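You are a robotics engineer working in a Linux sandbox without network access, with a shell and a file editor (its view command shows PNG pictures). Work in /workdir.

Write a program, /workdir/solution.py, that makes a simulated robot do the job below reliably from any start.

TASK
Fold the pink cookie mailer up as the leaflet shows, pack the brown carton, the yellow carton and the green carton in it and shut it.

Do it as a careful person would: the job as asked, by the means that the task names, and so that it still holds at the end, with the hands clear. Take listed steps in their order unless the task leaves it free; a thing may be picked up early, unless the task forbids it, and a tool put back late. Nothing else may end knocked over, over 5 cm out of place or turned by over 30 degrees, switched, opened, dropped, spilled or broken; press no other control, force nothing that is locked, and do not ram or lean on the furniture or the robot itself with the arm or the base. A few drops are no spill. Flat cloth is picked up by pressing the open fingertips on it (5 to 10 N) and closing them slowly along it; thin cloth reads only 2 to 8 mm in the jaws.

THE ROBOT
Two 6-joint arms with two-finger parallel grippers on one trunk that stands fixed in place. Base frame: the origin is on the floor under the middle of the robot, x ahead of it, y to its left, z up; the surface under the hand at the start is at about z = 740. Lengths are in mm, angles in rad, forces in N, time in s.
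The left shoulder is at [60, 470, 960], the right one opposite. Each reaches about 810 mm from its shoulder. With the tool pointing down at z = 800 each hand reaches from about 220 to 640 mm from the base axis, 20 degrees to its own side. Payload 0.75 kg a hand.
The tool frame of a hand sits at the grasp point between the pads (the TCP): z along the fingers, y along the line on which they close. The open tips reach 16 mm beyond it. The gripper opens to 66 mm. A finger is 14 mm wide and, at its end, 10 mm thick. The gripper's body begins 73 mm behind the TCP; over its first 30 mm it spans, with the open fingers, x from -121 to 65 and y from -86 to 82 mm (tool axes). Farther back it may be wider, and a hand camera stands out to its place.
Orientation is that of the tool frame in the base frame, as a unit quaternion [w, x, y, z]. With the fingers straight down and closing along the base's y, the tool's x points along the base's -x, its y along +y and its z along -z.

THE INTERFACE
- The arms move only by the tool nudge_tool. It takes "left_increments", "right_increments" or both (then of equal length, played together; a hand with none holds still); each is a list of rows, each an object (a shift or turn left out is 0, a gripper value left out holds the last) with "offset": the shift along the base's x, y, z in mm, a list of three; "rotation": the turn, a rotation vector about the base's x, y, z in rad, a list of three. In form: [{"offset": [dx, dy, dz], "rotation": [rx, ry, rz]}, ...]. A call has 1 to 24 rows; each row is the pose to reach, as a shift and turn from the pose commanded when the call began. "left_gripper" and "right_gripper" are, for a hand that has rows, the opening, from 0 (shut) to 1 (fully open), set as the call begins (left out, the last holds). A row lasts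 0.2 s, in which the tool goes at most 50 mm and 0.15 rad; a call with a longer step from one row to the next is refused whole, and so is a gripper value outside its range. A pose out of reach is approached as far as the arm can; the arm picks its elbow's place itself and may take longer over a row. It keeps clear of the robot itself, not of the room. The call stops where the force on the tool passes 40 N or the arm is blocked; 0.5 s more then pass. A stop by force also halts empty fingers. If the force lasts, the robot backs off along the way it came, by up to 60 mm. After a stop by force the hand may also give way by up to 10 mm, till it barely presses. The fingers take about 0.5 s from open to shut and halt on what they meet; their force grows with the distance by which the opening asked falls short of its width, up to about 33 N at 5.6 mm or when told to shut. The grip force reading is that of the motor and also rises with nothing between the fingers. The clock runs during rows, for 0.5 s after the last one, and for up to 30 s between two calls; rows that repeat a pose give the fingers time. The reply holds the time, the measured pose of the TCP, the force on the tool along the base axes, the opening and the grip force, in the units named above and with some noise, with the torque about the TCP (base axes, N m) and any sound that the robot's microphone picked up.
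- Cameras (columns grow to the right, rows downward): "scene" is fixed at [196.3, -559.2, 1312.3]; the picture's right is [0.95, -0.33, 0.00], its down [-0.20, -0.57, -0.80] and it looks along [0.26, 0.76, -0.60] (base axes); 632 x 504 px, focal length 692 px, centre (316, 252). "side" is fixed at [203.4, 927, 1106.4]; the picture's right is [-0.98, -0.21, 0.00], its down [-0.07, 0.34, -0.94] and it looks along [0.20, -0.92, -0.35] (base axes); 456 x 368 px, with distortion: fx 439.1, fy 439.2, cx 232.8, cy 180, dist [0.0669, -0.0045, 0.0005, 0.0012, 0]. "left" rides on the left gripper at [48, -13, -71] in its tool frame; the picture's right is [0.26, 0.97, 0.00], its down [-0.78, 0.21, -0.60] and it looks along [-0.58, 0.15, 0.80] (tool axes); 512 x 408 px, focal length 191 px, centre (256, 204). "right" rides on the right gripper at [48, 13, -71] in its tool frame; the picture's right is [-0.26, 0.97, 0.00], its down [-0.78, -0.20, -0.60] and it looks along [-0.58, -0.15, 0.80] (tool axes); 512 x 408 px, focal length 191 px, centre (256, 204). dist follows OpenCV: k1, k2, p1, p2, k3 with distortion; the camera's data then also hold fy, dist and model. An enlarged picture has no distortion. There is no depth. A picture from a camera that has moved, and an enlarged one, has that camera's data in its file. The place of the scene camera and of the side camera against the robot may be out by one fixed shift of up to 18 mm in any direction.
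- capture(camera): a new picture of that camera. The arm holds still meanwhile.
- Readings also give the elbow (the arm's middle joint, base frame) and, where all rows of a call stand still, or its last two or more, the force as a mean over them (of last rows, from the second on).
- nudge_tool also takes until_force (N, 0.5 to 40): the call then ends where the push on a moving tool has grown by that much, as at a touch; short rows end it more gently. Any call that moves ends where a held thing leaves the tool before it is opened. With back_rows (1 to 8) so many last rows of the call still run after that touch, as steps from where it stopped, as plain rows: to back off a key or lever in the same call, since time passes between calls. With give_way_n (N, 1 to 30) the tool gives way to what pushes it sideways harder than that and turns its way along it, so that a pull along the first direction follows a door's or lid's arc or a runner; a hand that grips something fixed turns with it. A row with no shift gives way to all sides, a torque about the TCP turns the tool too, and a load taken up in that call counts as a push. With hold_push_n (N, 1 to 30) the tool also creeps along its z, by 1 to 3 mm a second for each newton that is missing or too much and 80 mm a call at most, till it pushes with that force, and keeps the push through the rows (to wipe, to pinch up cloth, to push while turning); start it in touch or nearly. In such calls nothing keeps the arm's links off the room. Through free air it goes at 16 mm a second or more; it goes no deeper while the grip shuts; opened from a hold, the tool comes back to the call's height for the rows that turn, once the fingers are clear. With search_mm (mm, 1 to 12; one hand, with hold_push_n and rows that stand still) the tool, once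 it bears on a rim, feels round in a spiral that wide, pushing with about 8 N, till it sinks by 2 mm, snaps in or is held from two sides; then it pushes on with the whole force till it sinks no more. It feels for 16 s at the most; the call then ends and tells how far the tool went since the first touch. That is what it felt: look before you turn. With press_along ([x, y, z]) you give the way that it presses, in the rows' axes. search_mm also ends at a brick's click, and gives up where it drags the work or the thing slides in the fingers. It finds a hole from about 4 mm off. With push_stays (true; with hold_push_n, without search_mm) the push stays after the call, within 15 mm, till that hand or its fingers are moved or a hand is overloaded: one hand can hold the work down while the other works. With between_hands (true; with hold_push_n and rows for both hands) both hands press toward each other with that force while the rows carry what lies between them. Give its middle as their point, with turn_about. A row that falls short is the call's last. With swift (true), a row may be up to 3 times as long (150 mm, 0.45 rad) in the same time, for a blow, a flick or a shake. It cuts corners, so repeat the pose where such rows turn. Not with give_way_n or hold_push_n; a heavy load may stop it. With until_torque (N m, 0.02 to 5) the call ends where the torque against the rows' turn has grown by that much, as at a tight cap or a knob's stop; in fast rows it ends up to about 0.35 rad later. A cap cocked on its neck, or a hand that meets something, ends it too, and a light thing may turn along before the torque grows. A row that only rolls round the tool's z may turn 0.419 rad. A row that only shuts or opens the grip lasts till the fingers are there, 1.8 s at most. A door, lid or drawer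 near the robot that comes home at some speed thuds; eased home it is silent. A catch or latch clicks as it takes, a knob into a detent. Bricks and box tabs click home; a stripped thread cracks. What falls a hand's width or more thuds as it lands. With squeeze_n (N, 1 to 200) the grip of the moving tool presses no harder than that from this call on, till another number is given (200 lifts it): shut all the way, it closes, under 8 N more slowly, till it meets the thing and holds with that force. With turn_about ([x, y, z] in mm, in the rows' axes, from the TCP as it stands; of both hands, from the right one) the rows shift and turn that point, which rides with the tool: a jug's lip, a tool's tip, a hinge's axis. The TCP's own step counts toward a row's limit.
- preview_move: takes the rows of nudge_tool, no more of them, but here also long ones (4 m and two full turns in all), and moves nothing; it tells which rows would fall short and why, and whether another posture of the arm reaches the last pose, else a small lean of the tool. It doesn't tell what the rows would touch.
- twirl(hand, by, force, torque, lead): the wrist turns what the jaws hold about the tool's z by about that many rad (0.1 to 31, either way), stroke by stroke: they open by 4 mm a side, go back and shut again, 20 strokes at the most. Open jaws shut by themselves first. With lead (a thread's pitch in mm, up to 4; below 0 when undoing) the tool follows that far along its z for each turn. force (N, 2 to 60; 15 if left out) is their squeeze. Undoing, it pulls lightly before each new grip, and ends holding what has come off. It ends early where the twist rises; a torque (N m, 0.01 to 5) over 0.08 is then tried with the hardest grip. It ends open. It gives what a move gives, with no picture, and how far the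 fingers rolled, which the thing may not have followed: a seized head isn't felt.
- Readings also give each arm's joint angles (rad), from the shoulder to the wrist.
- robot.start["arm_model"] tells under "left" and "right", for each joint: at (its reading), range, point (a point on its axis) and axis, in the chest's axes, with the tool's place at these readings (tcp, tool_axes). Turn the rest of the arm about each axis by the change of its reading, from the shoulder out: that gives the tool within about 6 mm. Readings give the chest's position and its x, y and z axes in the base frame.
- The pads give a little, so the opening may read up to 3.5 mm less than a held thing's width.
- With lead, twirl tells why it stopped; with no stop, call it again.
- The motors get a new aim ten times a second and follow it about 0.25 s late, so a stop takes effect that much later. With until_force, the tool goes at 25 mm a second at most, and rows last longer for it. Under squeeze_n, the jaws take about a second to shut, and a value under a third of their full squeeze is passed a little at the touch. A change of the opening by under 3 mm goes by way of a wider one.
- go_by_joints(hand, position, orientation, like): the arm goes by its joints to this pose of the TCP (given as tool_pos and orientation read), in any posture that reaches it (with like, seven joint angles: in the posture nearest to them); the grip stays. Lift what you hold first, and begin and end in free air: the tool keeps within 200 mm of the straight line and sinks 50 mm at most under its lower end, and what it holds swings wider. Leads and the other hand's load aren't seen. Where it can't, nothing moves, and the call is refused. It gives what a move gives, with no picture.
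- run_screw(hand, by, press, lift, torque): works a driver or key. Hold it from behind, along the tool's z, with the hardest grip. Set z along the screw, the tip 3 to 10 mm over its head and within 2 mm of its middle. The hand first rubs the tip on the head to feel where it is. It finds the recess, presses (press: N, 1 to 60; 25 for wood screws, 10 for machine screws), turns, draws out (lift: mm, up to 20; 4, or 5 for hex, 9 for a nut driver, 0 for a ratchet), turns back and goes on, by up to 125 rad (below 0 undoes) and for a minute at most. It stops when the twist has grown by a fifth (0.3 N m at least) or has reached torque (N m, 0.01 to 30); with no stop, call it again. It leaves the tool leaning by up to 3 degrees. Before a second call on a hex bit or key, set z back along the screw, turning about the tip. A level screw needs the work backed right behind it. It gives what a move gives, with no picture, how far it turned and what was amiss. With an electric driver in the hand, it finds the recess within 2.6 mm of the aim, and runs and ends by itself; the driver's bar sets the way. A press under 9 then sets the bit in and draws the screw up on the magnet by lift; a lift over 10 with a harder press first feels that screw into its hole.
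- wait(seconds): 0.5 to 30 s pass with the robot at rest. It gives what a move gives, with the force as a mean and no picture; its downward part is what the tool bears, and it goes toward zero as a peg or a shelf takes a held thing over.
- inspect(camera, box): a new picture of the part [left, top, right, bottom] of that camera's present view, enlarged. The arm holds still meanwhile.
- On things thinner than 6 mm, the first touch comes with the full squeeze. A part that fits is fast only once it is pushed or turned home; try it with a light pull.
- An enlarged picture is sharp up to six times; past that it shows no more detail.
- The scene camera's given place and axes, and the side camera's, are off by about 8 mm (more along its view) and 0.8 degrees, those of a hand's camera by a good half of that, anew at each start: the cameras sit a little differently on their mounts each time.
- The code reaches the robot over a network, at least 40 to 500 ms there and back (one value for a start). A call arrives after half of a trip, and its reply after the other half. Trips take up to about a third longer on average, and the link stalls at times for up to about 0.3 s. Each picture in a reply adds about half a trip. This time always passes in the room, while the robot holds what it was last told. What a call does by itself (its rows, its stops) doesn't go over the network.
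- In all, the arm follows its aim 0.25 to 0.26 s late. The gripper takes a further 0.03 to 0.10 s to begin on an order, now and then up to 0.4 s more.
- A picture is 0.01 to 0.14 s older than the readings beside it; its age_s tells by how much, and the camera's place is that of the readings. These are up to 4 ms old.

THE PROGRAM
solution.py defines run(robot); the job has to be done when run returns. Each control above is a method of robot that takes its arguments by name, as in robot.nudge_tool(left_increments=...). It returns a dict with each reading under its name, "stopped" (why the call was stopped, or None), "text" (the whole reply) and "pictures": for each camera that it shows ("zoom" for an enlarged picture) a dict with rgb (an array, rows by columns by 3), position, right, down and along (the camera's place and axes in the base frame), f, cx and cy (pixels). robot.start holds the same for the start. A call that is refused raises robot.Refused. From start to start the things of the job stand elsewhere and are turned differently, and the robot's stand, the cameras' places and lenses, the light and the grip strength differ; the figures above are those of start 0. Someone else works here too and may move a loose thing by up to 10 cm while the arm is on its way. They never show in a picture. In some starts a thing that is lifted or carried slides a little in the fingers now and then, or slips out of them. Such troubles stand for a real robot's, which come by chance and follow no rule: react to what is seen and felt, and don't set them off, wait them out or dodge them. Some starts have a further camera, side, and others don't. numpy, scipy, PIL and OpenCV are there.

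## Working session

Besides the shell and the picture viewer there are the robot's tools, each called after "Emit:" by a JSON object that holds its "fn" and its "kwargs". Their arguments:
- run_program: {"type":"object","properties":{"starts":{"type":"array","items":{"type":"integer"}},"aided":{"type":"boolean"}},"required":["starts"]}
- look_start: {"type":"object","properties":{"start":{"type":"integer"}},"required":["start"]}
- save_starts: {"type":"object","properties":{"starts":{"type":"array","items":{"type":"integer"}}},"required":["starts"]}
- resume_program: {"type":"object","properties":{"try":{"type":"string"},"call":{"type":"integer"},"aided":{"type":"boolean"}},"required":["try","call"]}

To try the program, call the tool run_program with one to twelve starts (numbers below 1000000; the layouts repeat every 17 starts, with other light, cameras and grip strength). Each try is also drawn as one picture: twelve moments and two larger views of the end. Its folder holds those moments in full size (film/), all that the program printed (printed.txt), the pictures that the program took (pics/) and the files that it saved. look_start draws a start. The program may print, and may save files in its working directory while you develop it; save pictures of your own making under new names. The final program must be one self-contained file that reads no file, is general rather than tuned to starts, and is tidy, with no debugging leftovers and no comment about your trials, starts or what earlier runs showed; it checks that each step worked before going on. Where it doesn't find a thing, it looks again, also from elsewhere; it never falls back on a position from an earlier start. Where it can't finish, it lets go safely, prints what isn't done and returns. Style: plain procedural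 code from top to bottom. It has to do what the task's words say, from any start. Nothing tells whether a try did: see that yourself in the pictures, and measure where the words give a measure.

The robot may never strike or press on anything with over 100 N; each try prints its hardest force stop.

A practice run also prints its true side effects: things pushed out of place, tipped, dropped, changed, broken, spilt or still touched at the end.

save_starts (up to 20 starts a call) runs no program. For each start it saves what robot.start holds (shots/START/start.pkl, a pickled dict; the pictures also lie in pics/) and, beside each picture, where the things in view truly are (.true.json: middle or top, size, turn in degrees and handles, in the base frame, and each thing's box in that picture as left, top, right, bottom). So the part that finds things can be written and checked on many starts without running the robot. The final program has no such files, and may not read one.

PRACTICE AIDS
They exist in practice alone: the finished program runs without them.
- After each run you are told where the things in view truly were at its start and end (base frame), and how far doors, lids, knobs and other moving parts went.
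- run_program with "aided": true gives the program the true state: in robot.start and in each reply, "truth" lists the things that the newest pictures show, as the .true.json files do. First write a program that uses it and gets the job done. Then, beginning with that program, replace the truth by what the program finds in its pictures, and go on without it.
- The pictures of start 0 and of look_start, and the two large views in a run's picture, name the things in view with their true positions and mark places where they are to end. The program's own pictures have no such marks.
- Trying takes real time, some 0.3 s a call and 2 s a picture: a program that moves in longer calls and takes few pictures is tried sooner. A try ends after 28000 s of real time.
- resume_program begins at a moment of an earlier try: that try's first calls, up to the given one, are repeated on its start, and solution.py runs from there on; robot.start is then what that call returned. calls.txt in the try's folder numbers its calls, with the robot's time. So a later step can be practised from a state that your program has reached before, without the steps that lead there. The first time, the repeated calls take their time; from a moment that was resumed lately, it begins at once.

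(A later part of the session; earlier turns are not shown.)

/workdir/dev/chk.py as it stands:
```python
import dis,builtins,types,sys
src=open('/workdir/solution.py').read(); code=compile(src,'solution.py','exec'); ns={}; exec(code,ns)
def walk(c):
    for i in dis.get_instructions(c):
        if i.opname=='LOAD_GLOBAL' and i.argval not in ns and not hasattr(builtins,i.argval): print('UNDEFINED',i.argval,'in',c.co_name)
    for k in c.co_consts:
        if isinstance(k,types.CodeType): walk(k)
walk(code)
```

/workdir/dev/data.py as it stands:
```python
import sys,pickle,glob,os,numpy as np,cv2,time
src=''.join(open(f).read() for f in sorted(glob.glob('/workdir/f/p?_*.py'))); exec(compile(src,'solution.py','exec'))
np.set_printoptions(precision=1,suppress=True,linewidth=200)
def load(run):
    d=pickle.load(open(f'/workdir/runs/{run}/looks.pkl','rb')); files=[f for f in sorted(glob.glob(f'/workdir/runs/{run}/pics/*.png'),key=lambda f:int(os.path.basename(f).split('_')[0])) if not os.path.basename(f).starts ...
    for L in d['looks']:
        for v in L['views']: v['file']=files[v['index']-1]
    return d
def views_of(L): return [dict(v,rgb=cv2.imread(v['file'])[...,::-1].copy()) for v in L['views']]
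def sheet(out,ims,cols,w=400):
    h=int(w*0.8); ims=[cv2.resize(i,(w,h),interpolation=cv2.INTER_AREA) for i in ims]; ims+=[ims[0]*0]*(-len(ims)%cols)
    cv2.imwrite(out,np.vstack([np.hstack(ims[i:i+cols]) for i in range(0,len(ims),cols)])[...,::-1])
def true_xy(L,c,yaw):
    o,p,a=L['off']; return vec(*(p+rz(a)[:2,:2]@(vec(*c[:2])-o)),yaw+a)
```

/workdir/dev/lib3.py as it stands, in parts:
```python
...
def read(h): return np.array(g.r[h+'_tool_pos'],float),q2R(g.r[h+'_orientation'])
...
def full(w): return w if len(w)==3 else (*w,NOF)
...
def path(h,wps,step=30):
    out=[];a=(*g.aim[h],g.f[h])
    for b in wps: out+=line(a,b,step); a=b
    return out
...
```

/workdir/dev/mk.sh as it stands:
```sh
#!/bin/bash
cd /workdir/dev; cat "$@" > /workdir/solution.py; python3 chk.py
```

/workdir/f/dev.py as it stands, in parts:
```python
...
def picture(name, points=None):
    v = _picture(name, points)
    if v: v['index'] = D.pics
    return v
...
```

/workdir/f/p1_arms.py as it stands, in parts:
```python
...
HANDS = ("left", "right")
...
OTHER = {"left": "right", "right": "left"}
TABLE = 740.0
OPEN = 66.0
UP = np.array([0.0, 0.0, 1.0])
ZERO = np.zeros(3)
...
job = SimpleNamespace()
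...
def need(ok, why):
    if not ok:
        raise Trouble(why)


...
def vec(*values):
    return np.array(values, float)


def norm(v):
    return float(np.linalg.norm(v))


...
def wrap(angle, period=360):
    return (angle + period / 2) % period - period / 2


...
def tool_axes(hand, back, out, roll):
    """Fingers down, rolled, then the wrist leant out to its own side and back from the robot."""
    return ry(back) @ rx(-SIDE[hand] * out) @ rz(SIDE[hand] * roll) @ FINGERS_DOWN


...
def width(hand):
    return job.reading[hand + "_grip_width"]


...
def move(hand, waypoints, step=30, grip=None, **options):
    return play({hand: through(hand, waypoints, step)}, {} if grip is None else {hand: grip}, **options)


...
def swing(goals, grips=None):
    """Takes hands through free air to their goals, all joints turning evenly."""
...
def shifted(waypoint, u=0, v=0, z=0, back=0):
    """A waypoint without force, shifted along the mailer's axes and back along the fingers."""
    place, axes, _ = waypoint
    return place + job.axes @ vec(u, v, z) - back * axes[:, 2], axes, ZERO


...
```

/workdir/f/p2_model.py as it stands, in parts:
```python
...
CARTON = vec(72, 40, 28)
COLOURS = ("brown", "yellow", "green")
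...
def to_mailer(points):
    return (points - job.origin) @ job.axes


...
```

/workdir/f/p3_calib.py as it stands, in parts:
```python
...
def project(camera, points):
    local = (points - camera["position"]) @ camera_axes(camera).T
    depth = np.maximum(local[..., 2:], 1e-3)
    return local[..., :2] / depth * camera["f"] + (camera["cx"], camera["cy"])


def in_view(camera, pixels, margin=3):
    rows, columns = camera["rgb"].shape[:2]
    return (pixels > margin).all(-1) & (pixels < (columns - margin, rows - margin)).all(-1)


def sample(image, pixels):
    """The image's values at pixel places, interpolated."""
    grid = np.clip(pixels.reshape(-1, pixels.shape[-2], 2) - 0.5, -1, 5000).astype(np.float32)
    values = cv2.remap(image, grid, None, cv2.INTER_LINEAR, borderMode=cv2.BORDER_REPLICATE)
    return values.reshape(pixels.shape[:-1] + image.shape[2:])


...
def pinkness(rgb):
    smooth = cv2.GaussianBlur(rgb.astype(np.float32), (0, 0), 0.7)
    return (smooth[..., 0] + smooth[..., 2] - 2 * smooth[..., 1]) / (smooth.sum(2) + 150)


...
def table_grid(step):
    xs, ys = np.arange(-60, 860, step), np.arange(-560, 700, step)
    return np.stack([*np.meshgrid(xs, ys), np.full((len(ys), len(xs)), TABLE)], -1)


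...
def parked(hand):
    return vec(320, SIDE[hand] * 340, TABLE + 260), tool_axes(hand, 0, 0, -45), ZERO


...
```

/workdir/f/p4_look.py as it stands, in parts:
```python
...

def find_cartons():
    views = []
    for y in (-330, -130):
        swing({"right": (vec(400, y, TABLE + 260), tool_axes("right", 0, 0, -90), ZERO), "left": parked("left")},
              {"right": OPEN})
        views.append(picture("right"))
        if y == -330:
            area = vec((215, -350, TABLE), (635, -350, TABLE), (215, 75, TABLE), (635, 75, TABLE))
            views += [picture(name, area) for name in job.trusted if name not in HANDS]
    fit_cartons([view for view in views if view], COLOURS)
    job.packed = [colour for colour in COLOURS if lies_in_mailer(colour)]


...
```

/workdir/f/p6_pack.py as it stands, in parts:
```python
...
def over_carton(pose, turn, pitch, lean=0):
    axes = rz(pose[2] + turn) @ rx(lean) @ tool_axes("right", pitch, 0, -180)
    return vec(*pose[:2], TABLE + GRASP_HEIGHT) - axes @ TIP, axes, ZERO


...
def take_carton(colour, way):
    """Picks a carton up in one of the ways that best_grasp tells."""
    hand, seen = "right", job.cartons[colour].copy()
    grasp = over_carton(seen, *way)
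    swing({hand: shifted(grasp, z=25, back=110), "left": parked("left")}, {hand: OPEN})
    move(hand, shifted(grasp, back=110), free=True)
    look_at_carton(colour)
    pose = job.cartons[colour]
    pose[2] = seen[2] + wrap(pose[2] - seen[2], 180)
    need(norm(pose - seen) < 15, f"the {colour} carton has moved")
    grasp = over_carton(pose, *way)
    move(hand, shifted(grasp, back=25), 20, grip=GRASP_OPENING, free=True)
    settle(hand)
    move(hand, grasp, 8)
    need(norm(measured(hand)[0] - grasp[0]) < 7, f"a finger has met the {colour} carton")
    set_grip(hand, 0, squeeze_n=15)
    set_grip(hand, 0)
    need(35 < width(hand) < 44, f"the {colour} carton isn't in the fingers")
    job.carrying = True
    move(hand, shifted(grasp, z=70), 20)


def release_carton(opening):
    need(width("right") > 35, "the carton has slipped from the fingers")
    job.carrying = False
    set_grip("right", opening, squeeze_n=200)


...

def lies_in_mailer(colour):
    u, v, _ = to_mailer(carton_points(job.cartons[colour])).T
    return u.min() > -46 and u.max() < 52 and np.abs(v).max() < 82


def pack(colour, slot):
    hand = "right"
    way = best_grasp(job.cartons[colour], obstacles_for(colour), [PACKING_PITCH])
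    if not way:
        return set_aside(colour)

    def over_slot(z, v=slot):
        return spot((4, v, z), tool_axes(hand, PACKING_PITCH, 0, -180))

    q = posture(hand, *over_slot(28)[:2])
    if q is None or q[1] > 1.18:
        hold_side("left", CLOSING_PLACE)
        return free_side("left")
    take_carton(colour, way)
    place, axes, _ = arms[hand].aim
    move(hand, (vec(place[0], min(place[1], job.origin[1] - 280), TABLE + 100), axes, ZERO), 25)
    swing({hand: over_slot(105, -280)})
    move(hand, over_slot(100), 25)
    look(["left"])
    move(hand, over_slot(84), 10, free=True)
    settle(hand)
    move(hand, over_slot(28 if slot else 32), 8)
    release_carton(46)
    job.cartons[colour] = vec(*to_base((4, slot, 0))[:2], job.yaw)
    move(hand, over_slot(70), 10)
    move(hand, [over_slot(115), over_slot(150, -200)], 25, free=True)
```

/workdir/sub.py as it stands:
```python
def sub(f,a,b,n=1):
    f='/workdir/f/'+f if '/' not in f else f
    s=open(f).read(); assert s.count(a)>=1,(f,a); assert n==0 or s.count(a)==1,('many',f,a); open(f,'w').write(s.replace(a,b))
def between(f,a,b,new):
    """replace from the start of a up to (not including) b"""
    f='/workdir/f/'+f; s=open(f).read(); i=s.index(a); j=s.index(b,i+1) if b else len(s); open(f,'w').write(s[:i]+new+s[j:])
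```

```bash
cd /workdir; python3 - <<'E'
from sub import *
s=open('f/p4_look.py').read(); s=s[:s.index("def find_cartons():")].rstrip()+'\n'; open('f/p4_look.py','w').write(s)
open('f/p4_mcartons.py','w').write('''

# ---------------------------------------------------------------- looking at the cartons

CARTON_TINTS = {"brown": (17, 9, 0.36), "yellow": (40, 6, 0.6), "green": (113, 28, 0.36)}    # hue, leeway, saturation
CARTON_VIEWPOINTS = (("right", -330), ("right", -205), ("right", -80))
SPARE_VIEWPOINTS = (("right", -430), ("right", 20), ("left", 130), ("left", 260), ("left", 390))


def carton_maps(view, colour):
    """How much each pixel looks like a carton's colour, like its label, and like the robot."""
    rgb = cv2.GaussianBlur(view["rgb"].astype(np.float32), (0, 0), 0.6)
    brightest = rgb.max(2)
    grey = (brightest > 70) & (rgb.min(2) > 0.72 * brightest) & (pinkness(rgb) < 0.02)
    rgb /= np.median(rgb[grey], 0) if grey.any() else 130
    hue, saturation, value = cv2.split(cv2.cvtColor(rgb, cv2.COLOR_RGB2HSV))
    tint, leeway, depth = CARTON_TINTS[colour]
    own = np.clip(2.5 - 1.5 * np.abs(wrap(hue - tint)) / leeway, 0, 1) * np.clip(1.5 * saturation / depth - 0.5, 0, 1)
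    own *= (value * saturation > 0.055) & ((value < 0.85) | (colour != "brown"))
    label = np.clip(6 * (value - 1.08), 0, 1) * (saturation < 0.3)
    robot = ((value < 0.42) & (value * saturation < 0.055)).astype(np.uint8)
    robot = cv2.morphologyEx(robot, cv2.MORPH_OPEN, np.ones((7, 7)))
    return np.dstack([own, label, robot]).astype(np.float32)


def cuboid_edges(size):
    """Points along a cuboid's edges, and the normals of the two faces that meet at each."""
    found = []
    for along, (a, b) in enumerate(((1, 2), (0, 2), (0, 1))):
        for first, second in itertools.product(np.outer((1, -1), np.eye(3)[a]), np.outer((1, -1), np.eye(3)[b])):
            count = round(size[along] / 11)
            for k in (np.arange(count) + 0.5) / count * 2 - 1:
                found.append(((first + second + k * np.eye(3)[along]) * size / 2, first, second))
    return map(np.array, zip(*found))


def outline_match(view, maps, size, poses, margin):
    """For each pose (x, y, yaw), the share of a carton's outline that shows in a picture."""
    points, first, second = cuboid_edges(size)
    turns = Rotation.from_euler("z", poses[:, 2:], degrees=True).as_matrix()
    middles = np.c_[poses[:, :2], np.full(len(poses), TABLE + size[2] / 2)]
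    rays = (view["position"] - middles)[:, None] @ turns - points
    outline = ((rays * first).sum(2) > 0) != ((rays * second).sum(2) > 0)
    inside, outside = (project(view, (points + step * (first + second)) @ turns.swapaxes(1, 2) + middles[:, None])
                       for step in (-margin, margin))
    inner, outer = sample(maps, inside), sample(maps, outside)
    contrast = np.minimum(inner[..., 0] + 0.6 * inner[..., 1], 1) - outer[..., 0] - 0.3 * outer[..., 1]
    seen = outline & in_view(view, outside)
    tinted = np.minimum(1, 3 * (inner[..., 0] * seen).sum(1) / outline.sum(1))
    return tinted * (contrast * seen * (1 - 0.7 * outer[..., 2])).sum(1) / outline.sum(1)


def fit_carton(views, maps, size, place):
    """The pose near a place at which a carton suits the pictures best, and how well the best picture shows it."""
    pose = vec(*place, 0)
    for margin, step, count, turn, turns in ((4, 6, 5, 15, 6), (2.5, 2, 3, 4, 3), (1.3, 0.7, 3, 1, 3)):
        shifts, yaws = step * np.arange(-count, count + 1), turn * np.arange(-turns, turns + 1)
        poses = pose + np.array(list(itertools.product(shifts, shifts, yaws)))
        pose = poses[sum(outline_match(v, m, size, poses, margin) for v, m in zip(views, maps)).argmax()]
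    return max(outline_match(v, m, size, pose[None], 2.5)[0] for v, m in zip(views, maps)), pose


def search_carton(views, colour):
    """The pose of a carton, flat or on its side, wherever it shows in the pictures; None if it doesn't."""
    maps, grid = [carton_maps(view, colour) for view in views], table_grid(5) + 24 * UP
    evidence = np.zeros(grid.shape[:2], np.float32)
    for view, found in zip(views, maps):
        pixels = project(view, grid)
        evidence = np.maximum(evidence, cv2.blur(sample(found, pixels)[..., 0] * in_view(view, pixels), (7, 7)))
    evidence *= (np.abs(grid[..., 0] - 440) < 260) & (np.abs(grid[..., 1]) < 470)
    evidence = cv2.GaussianBlur(evidence, (0, 0), 2)
    best = (0.4, None)
    for _ in range(6):
        _, peak, _, (column, row) = cv2.minMaxLoc(evidence)
        if peak < 0.12 or best[0] > 0.72:
            break
        cv2.circle(evidence, (column, row), 9, 0, -1)
        for size, handicap in ((CARTON, 0), (CARTON[[0, 2, 1]], 0.05)):
            share, pose = fit_carton(views, maps, size, grid[row, column, :2])
            best = max(best, (share - handicap, pose), key=lambda found: found[0])
    return best[1]


def view_from_above(hand, y):
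    axes = tool_axes(hand, 0, 0, -90)
    swing({hand: (vec(400, y, TABLE + 260), axes, ZERO), OTHER[hand]: parked(OTHER[hand])}, {hand: OPEN})
    return picture(hand)


def lies_in_mailer(pose):
    u, v, _ = to_mailer(vec(*pose[:2], TABLE))
    return abs(u) < 22 and abs(v) < 68 and abs(wrap(pose[2] - job.yaw, 180)) < 30


def find_cartons():
    views = [view_from_above(*viewpoint) for viewpoint in CARTON_VIEWPOINTS]
    poses = {colour: search_carton(views, colour) for colour in COLOURS}
    for viewpoint in SPARE_VIEWPOINTS:
        unseen = [colour for colour, pose in poses.items() if pose is None]
        if unseen:
            views = [view_from_above(*viewpoint)] + [picture(name) for name in job.trusted if name not in HANDS]
            poses.update({colour: search_carton(views, colour) for colour in unseen})
    for colour, pose in poses.items():
        need(pose is not None, f"the {colour} carton isn't to be seen")
    job.cartons = poses
    job.packed = [colour for colour in COLOURS if lies_in_mailer(poses[colour])]


def look_at_carton(colour):
    """The pose of a carton as the right hand sees it from just above."""
    known = job.cartons[colour]
    view = picture("right", vec(*known[:2], TABLE + 14) + 75 * np.vstack([np.eye(3), -np.eye(3)]))
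    pose = view and search_carton([view], colour)
    need(pose is not None, f"the {colour} carton isn't where it was")
    pose[2] = known[2] + wrap(pose[2] - known[2], 180)
    need(norm(pose - known) < 15, f"the {colour} carton has moved")
    return pose
''')
P='p6_pack.py'
between(P,"def lies_in_mailer(colour):","def pack(","")
between(P,'    hand, seen = "right", job.cartons','    move(hand, shifted(grasp, back=25)','''    hand, grasp = "right", over_carton(job.cartons[colour], *way)
    swing({hand: shifted(grasp, z=25, back=110), "left": parked("left")}, {hand: OPEN})
    move(hand, shifted(grasp, back=110), free=True)
    grasp = over_carton(look_at_carton(colour), *way)
''')
sub(P,"need(35 < width(hand) < 44,","need(23 < width(hand) < 44,")
sub(P,'need(width("right") > 35,','need(width("right") > 23,')
E
cat > dev/ev_c.py <<'E'
import sys; sys.path.insert(0,'/workdir/dev')
from data import *
import data
for run in sys.argv[1:]:
    d=load(run); last=None
    for L in d['looks']:
        if L['kind']!='cartons': continue
        V=[v for v in views_of(L) if v['name']=='right']; out=''; t=time.time()
        for c in L['colours']:
            log=[]; f=data.fit_carton
            def g(*a): r=f(*a); log.append(round(float(r[0]),2)); return r
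            data.fit_carton=g; p=search_carton(V,c); data.fit_carton=f
            T=L['T'][c+' carton']; tp=true_xy(L,T['centre'],T['yaw']+90)
            out+=f" | {c[0]} {None if p is None else vec(*(p-tp)[:2],wrap(p[2]-tp[2],180))} {log}"+('T' if T['tilt']>5 else '')
        print(run[-2:],L['n'],'%.1fs'%(time.time()-t),out)
E
python3 dev/ev_c.py 102_start8 102_start9 102_start12 | cut -c1-220
```

```text
t8 54 3.2s  | b [ 129.6 -250.5   10. ] [0.37, 0.48, 0.43, 0.37, 0.41, 0.43, 0.45, 0.49, 0.37, 0.49, 0.3, 0.21] | y [ 0.  -0.4 -0. ] [0.86, 0.56] | g [ 1.4 -0.3 -2. ] [0.83, 0.86]
t8 58 0.3s  | g [-0.6 -3.3 -0. ] [0.77, 0.49]
t8 78 3.6s  | b [ 101.6 -248.1   10. ] [0.46, 0.44, 0.28, 0.27, 0.54, 0.41, 0.39, 0.5, 0.35, 0.34, 0.35, 0.5] | y [ 0.   0.9 -0. ] [0.86, 0.56] | g [ 0.8 -0.4  1. ] [0.63, 0.6, 0.63, 0.59, 0.62, 0.61]
t8 81 0.3s  | b [ 1.5 -0.8 -1. ] [0.7, 0.5]
t8 101 3.3s  | b [ 2.6 -4.7 -1. ] [0.4, 0.57, 0.41, 0.36, 0.48, 0.52, 0.47, 0.21, 0.4, 0.46, 0.25, 0.19] | y [ 0.1 -0.4 -1. ] [0.83, 0.56] | g [ 0.8 -1.4  1. ] [0.65, 0.58, 0.65, 0.59, 0.66, 0.63]
t8 105 0.3s  | y [-1.3 -2.5 -0. ] [0.95, 0.57]
t8 123 4.8s  | b [ 3.6 -4.  -1. ] [0.42, 0.59, 0.36, 0.31, 0.45, 0.43, 0.34, 0.31, 0.41, 0.46, 0.14, 0.31] | y [-1.2  1.4  4. ] [0.5, 0.66, 0.5, 0.65, 0.27, 0.36, 0.14, 0.2, 0.11, 0.11, 0.15, 0.17]T | g [ 0.8 -0.4  1. ] 
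t8 126 0.2s  | y [-0.1 -0.3  1. ] [0.45, 0.92]T
t8 142 5.1s  | b [-5.2 -4.  -1. ] [0.43, 0.53, 0.34, 0.43, 0.43, 0.39, 0.38, 0.47, 0.27, 0.3, 0.27, 0.28] | y [-0.2  0.4  2. ] [0.49, 0.66, 0.45, 0.68, 0.23, 0.39, 0.16, 0.23, 0.11, 0.1, 0.15, 0.19]T | g [ 1.5 -0.7 -3. ]
t8 145 0.3s  | y [-0.1  0.4  1. ] [0.49, 0.92]T
t8 159 5.1s  | b [ 2.3 -4.  -1. ] [0.42, 0.58, 0.34, 0.32, 0.5, 0.49, 0.37, 0.43, 0.33, 0.32, 0.22, 0.3] | y [-0.2 -0.3 -0. ] [0.46, 0.67, 0.44, 0.67, 0.16, 0.23, 0.3, 0.38, 0.11, 0.11, 0.16, 0.18]T | g [ 1.2 -1.7 -0. ] 
t8 162 0.2s  | y [ 0.6 -0.   1. ] [0.48, 0.93]T
t8 179 4.8s  | b [ 3.6 -4.  -0. ] [0.4, 0.58, 0.52, 0.48, 0.31, 0.3, 0.49, 0.4, 0.27, 0.36, 0.23, 0.25] | y [-0.2  0.1  1. ] [0.47, 0.67, 0.25, 0.32, 0.16, 0.22, 0.11, 0.11, 0.36, 0.69, 0.15, 0.2]T | g [ 2.1  0.  -3. ] [
t8 183 0.2s  | y [-2.1 -3.3 -0. ] [0.45, 1.0]T
t8 200 4.6s  | b [  99.9 -130.    -2. ] [0.4, 0.58, 0.34, 0.27, 0.54, 0.39, 0.39, 0.49, 0.55, 0.18, 0.2, 0.27] | y [-0.5  1.1  2. ] [0.45, 0.66, 0.13, 0.22, 0.11, 0.1, 0.3, 0.35, 0.34, 0.68, 0.16, 0.19]T | g [ 1.5 -1.8 -
t9 54 2.7s  | b [-3.6  6.1  0.7] [0.41, 0.34] | y [ 0.1 -1.1 -0.3] [0.91, 0.68] | g [-2.6 -0.5 -2.3] [0.23, 0.22, 0.2, 0.28, 0.24, 0.22, 0.62, 0.4, 0.07, 0.1, 0.24, 0.22]
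t9 57 0.2s  | g [-2.9  2.1 -0.3] [0.86, 0.6]
t9 74 2.7s  | b None [0.4, 0.34] | y [-1.9 -1.1 -0.3] [0.88, 0.7] | g [-2.4 -1.6  1.7] [0.25, 0.26, 0.24, 0.21, 0.37, 0.7, 0.18, 0.21, 0.23, 0.2, 0.09, 0.1]
t9 78 0.2s  | b [-3.6 -0.4 -2.3] [0.64, 0.34]
t9 95 2.7s  | b [-3.6 -1.3 -0.3] [0.48, 0.59, 0.49, 0.59] | y [-0.6 -1.1 -0.3] [0.91, 0.69] | g [-3.2 -1.6 -1.3] [0.2, 0.26, 0.25, 0.25, 0.26, 0.23, 0.47, 0.51, 0.14, 0.14, 0.07, 0.1]
t9 98 0.3s  | y [ 1.  -1.1 -1.3] [0.91, 0.44]
t9 117 3.1s  | b [-3.6 -1.3 -0.3] [0.5, 0.6, 0.49, 0.6] | y [-3.4 -1.4 -1.3] [0.79, 0.62] | g [-3.9 -2.8 -2.3] [0.24, 0.28, 0.24, 0.23, 0.16, 0.23, 0.53, 0.74, 0.1, 0.11, 0.1, 0.11]
12 51 4.2s  | b [3.4 0.6 1.4] [0.87, 0.6] | y [3.6 1.4 1.4] [0.72, 0.61, 0.18, 0.22, 0.14, 0.17, 0.15, 0.22, 0.09, 0.06, 0.13, 0.11] | g [2.6 0.6 7.4] [0.51, 0.38, 0.13, 0.11, 0.18, 0.19, 0.1, 0.13, 0.15, 0.15, 0.51, 0.3
12 54 0.3s  | g [ 3.6 -1.   0.4] [0.89, 0.58]
12 72 1.4s  | b [ 5.1  0.6 -0.6] [0.88, 0.76] | y [ 4.3  1.4 -0.6] [0.81, 0.44] | g [4.  2.4 0.4] [0.85, 0.69]
12 75 0.3s  | y [ 4.2 -1.4 -0.6] [0.82, 0.47]
12 93 2.7s  | b [ 4.1 -0.1 -0.6] [0.87, 0.74] | y [ 2.6  0.1 -0.6] [0.66, 0.61, 0.18, 0.17, 0.19, 0.21, 0.14, 0.16, 0.09, 0.1, 0.13, 0.12] | g [3.3 1.8 1.4] [0.85, 0.68]
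12 96 0.2s  | b [1.2 4.9 1.4] [0.85, 0.29]
12 115 2.3s  | b [ 3.  -1.6 -5.6] [0.56, 0.65, 0.27, 0.33, 0.56, 0.69, 0.27, 0.33, 0.53, 0.72] | y [5.4 1.9 0.4] [0.82, 0.64] | g [3.9 2.5 0.4] [0.83, 0.68]
```

```bash
cd /workdir; ls; wc -l f/*.py; cat mk.sh; cat f/dev.py
```

```text
__pycache__
dev
f
mk.sh
pics
runs
shots
solution.py
start0
sub.py
v
  105 f/dev.py
  397 f/p1_arms.py
  166 f/p2_model.py
  330 f/p3_calib.py
   42 f/p4_look.py
  117 f/p4_mcartons.py
  401 f/p5_fold.py
  139 f/p6_pack.py
  194 f/p7_shut.py
   76 f/p8_run.py
 1967 total
#!/bin/bash
# mk.sh [VISION=0/1] [RESUME path or -] [STOP step]   ;  mk.sh final
cd /workdir; cat f/p?_*.py > solution.py
if [ "$1" != final ]; then
  R=None; [ -n "$2" ] && [ "$2" != - ] && R="'/workdir/runs/$2'"
  echo -e "\nVISION, RESUME, STOP = ${1:-0}, $R, '$3'" >> solution.py; cat f/dev.py >> solution.py
fi
python3 dev/chk.py


# ================= DEV =================
MAXTRY = 3
import pickle, sys, time, traceback
np.set_printoptions(precision=1, suppress=True, linewidth=200)
D = SimpleNamespace(n=0, T={}, pics=0, looks=[], step='', seen={}, off=None, calls=[], fmax=0, t0=time.time())
TN = {'front': 'front wall', 'back': 'back wall', 'lid': 'lid', 'tuck': 'tuck flap'}
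for _h in HANDS:
    TN.update({f'{_h} {a}': f'{_h} {b}' for a, b in (('front ear', 'front ear'), ('back ear', 'back ear'), ('wing', 'lid wing'), ('outer', 'outer wall'), ('top', 'wall top'), ('inner', 'inner wall'))})
def short(k): return ''.join(w[0] for w in k.split()) if ' ' in k else k
def note(reply):
    for x in reply.get('truth') or []: D.T[x['name'].replace('pink cookie mailer ', '')] = dict(x, n=D.pics)
_call = call
def call(control, **arguments):
    D.n += 1
    r = _call(control, **arguments)
    if r.get('pictures'): D.pics += 1; note(r)
    if 'left_tool_pos' in r:
        f = sys._getframe(1); names = []
        while f and len(names) < 7: names.append(f'{f.f_code.co_name}:{f.f_lineno}'); f = f.f_back
        names = [x for x in names if x.split(':')[0] not in ('send', 'play', 'move', 'move_both', 'set_grip', 'swing', 'move_held', 'attempt', '_attempt', 'run', '_run')]
        x = ' | '.join(l for l in r['text'].split('\n') if l and not l.startswith(('t:', 'left_', 'right_', 'chest', 'left joints', 'right joints', 'stops so')))
        s = f'{D.n} t{r["t"]:.0f} {"<".join(names[:2])} '
        if hasattr(job, 'origin'):
            for h in HANDS:
                if h + '_increments' in arguments:
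                    s += f'{h[0]} tip{where(h)} err{(measured(h)[0] - arms[h].aim[0]) @ job.axes} F{np.array(r[h + "_contact_force"]) @ job.axes} w{width(h)} '
        D.calls.append(s + x[:200])
        if r['stopped'] and 'left the tool' not in r['stopped'] or 'out of reach' in x: print('   STOP', s[:60], x[x.find('reach') + 36:][:90] if 'reach' in x else '')
    return r
_picture = picture
def picture(name, points=None):
    v = _picture(name, points)
    if v: v['index'] = D.pics
    return v
def true_xy(c, yaw):
    o, p, a = D.off
    return vec(*(p + rz(a)[:2, :2] @ (vec(*c[:2]) - o)), yaw + a)
def true_frame():
    m = D.T['pink cookie mailer']; p = true_xy(m['centre'], m['yaw'] + 90); p[2] = wrap(p[2]); return p
def record(kind, views, **more):
    D.looks.append(dict(kind=kind, step=D.step, n=D.n, caller=[f.name for f in traceback.extract_stack()[-6:-2]], views=[{k: v for k, v in w.items() if k not in ('rgb', 'pink', 'hidden') and not k.startswith('_')} for w in views],
        frame=frame(), angles=dict(job.angles), changed=set(job.changed), cartons={k: v.copy() for k, v in job.cartons.items()}, T=dict(D.T), off=D.off,
        hands={h: (*measured(h), width(h), read_joints(h)) for h in HANDS}, **more))
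def fresh(name, views): return name in D.T and views and D.T[name]['n'] >= min(v['index'] for v in views)
def state():
    return ' '.join(f'{short(k)}={a:.0f}' for k, a in job.angles.items() if abs(a) > 2.5) + f' {frame()}'
_track, _fit_cartons = track, fit_cartons
def track(views, quick=False):
    record('track', views, quick=quick)
    if VISION: return _track(views, quick)
    if fresh('pink cookie mailer', views):
        d = distance_from(true_frame())
        if d > 25: print(f'   {D.n} jump {frame()} -> {true_frame()} quick={quick}')
        need(not quick or d < 12, 'the mailer has moved')
        if not quick: set_frame(*true_frame())
    if not quick:
        for k, t in TN.items():
            if fresh(t, views): job.angles[k] = D.T[t]['now']
        job.changed = set()
    D.calls.append('      ' + state())
def fit_cartons(views, colours):
    record('cartons', views, colours=colours)
    if VISION: return _fit_cartons(views, colours)
    for c in colours:
        if c + ' carton' in D.T:
            t = D.T[c + ' carton']; p = true_xy(t['centre'], t['yaw'] + 90)
            if c in job.cartons and (norm(p[:2] - job.cartons[c][:2]) > 6 or t['tilt'] > 3): print(f'   {D.n} {c} {job.cartons[c]} -> {p} z {t["centre"][2]} tilt {t["tilt"]}')
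            job.cartons[c] = p
    need(len(job.cartons) == 3, 'cartons unseen')
_calibrate = calibrate
def calibrate():
    if RESUME: return
    _calibrate(); m = D.T.get('pink cookie mailer')
    if m:
        D.off = (vec(*m['centre'][:2]), frame()[:2], wrap(job.yaw - m['yaw'] - 90))
        print('cal', D.n, job.reading['t'], frame(), 'off', D.off[1] - D.off[0], round(D.off[2], 1), job.trusted)
def dump():
    pickle.dump(dict(looks=D.looks, arms=arms, cameras={k: {a: b for a, b in v.items() if a != 'rgb'} for k, v in job.cameras.items()}), open('looks.pkl', 'wb')); open('trace.txt', 'w').write('\n'.join(D.calls) + '\n')
_attempt = attempt
def attempt(step, *a):
    D.step = step.__name__ + ''.join(' ' + str(x) for x in a)
    pickle.dump((dict((k, v) for k, v in vars(job).items() if k not in ('robot', 'reading')), arms, {k: v for k, v in vars(D).items() if k not in ('looks', 'calls', 'resumed')}), open(f'state_{D.n}.pkl', 'wb'))
    if step not in (set_aside,): print(f'{D.n} t{job.reading["t"]:.0f} {D.step.replace("raise_front_and_back", "rfb")} | {state()}')
    D.calls.append('==== ' + D.step); D.seen[D.step] = D.seen.get(D.step, 0) + 1
    if STOP and D.step.startswith(STOP) or D.seen[D.step] > MAXTRY: raise SystemExit
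    _attempt(step, *a)
_set_up = set_up
def set_up(robot):
    if not RESUME: note(robot.start); return _set_up(robot)
    job.robot, job.reading = robot, robot.start
_find_cartons = find_cartons
def find_cartons():
    if RESUME and not hasattr(D, 'resumed'):
        j, a, d = pickle.load(open(RESUME, 'rb')); vars(job).update(j); arms.update(a); vars(D).update(d); D.resumed = True; D.pics = 0; D.seen = {}; D.t0 = time.time()
        for t in D.T.values(): t['n'] = -1
        return
    _find_cartons()
_run = run
def run(robot):
    try: _run(robot)
    except SystemExit: pass
    except Exception: print(traceback.format_exc()[-900:])
    print(f'END {D.n} t{job.reading["t"]:.0f} real {time.strftime("%H:%M", time.gmtime(D.t0))}+{time.time() - D.t0:.0f} pics {D.pics} | {state() if hasattr(job, "origin") else ""}'); dump()
```

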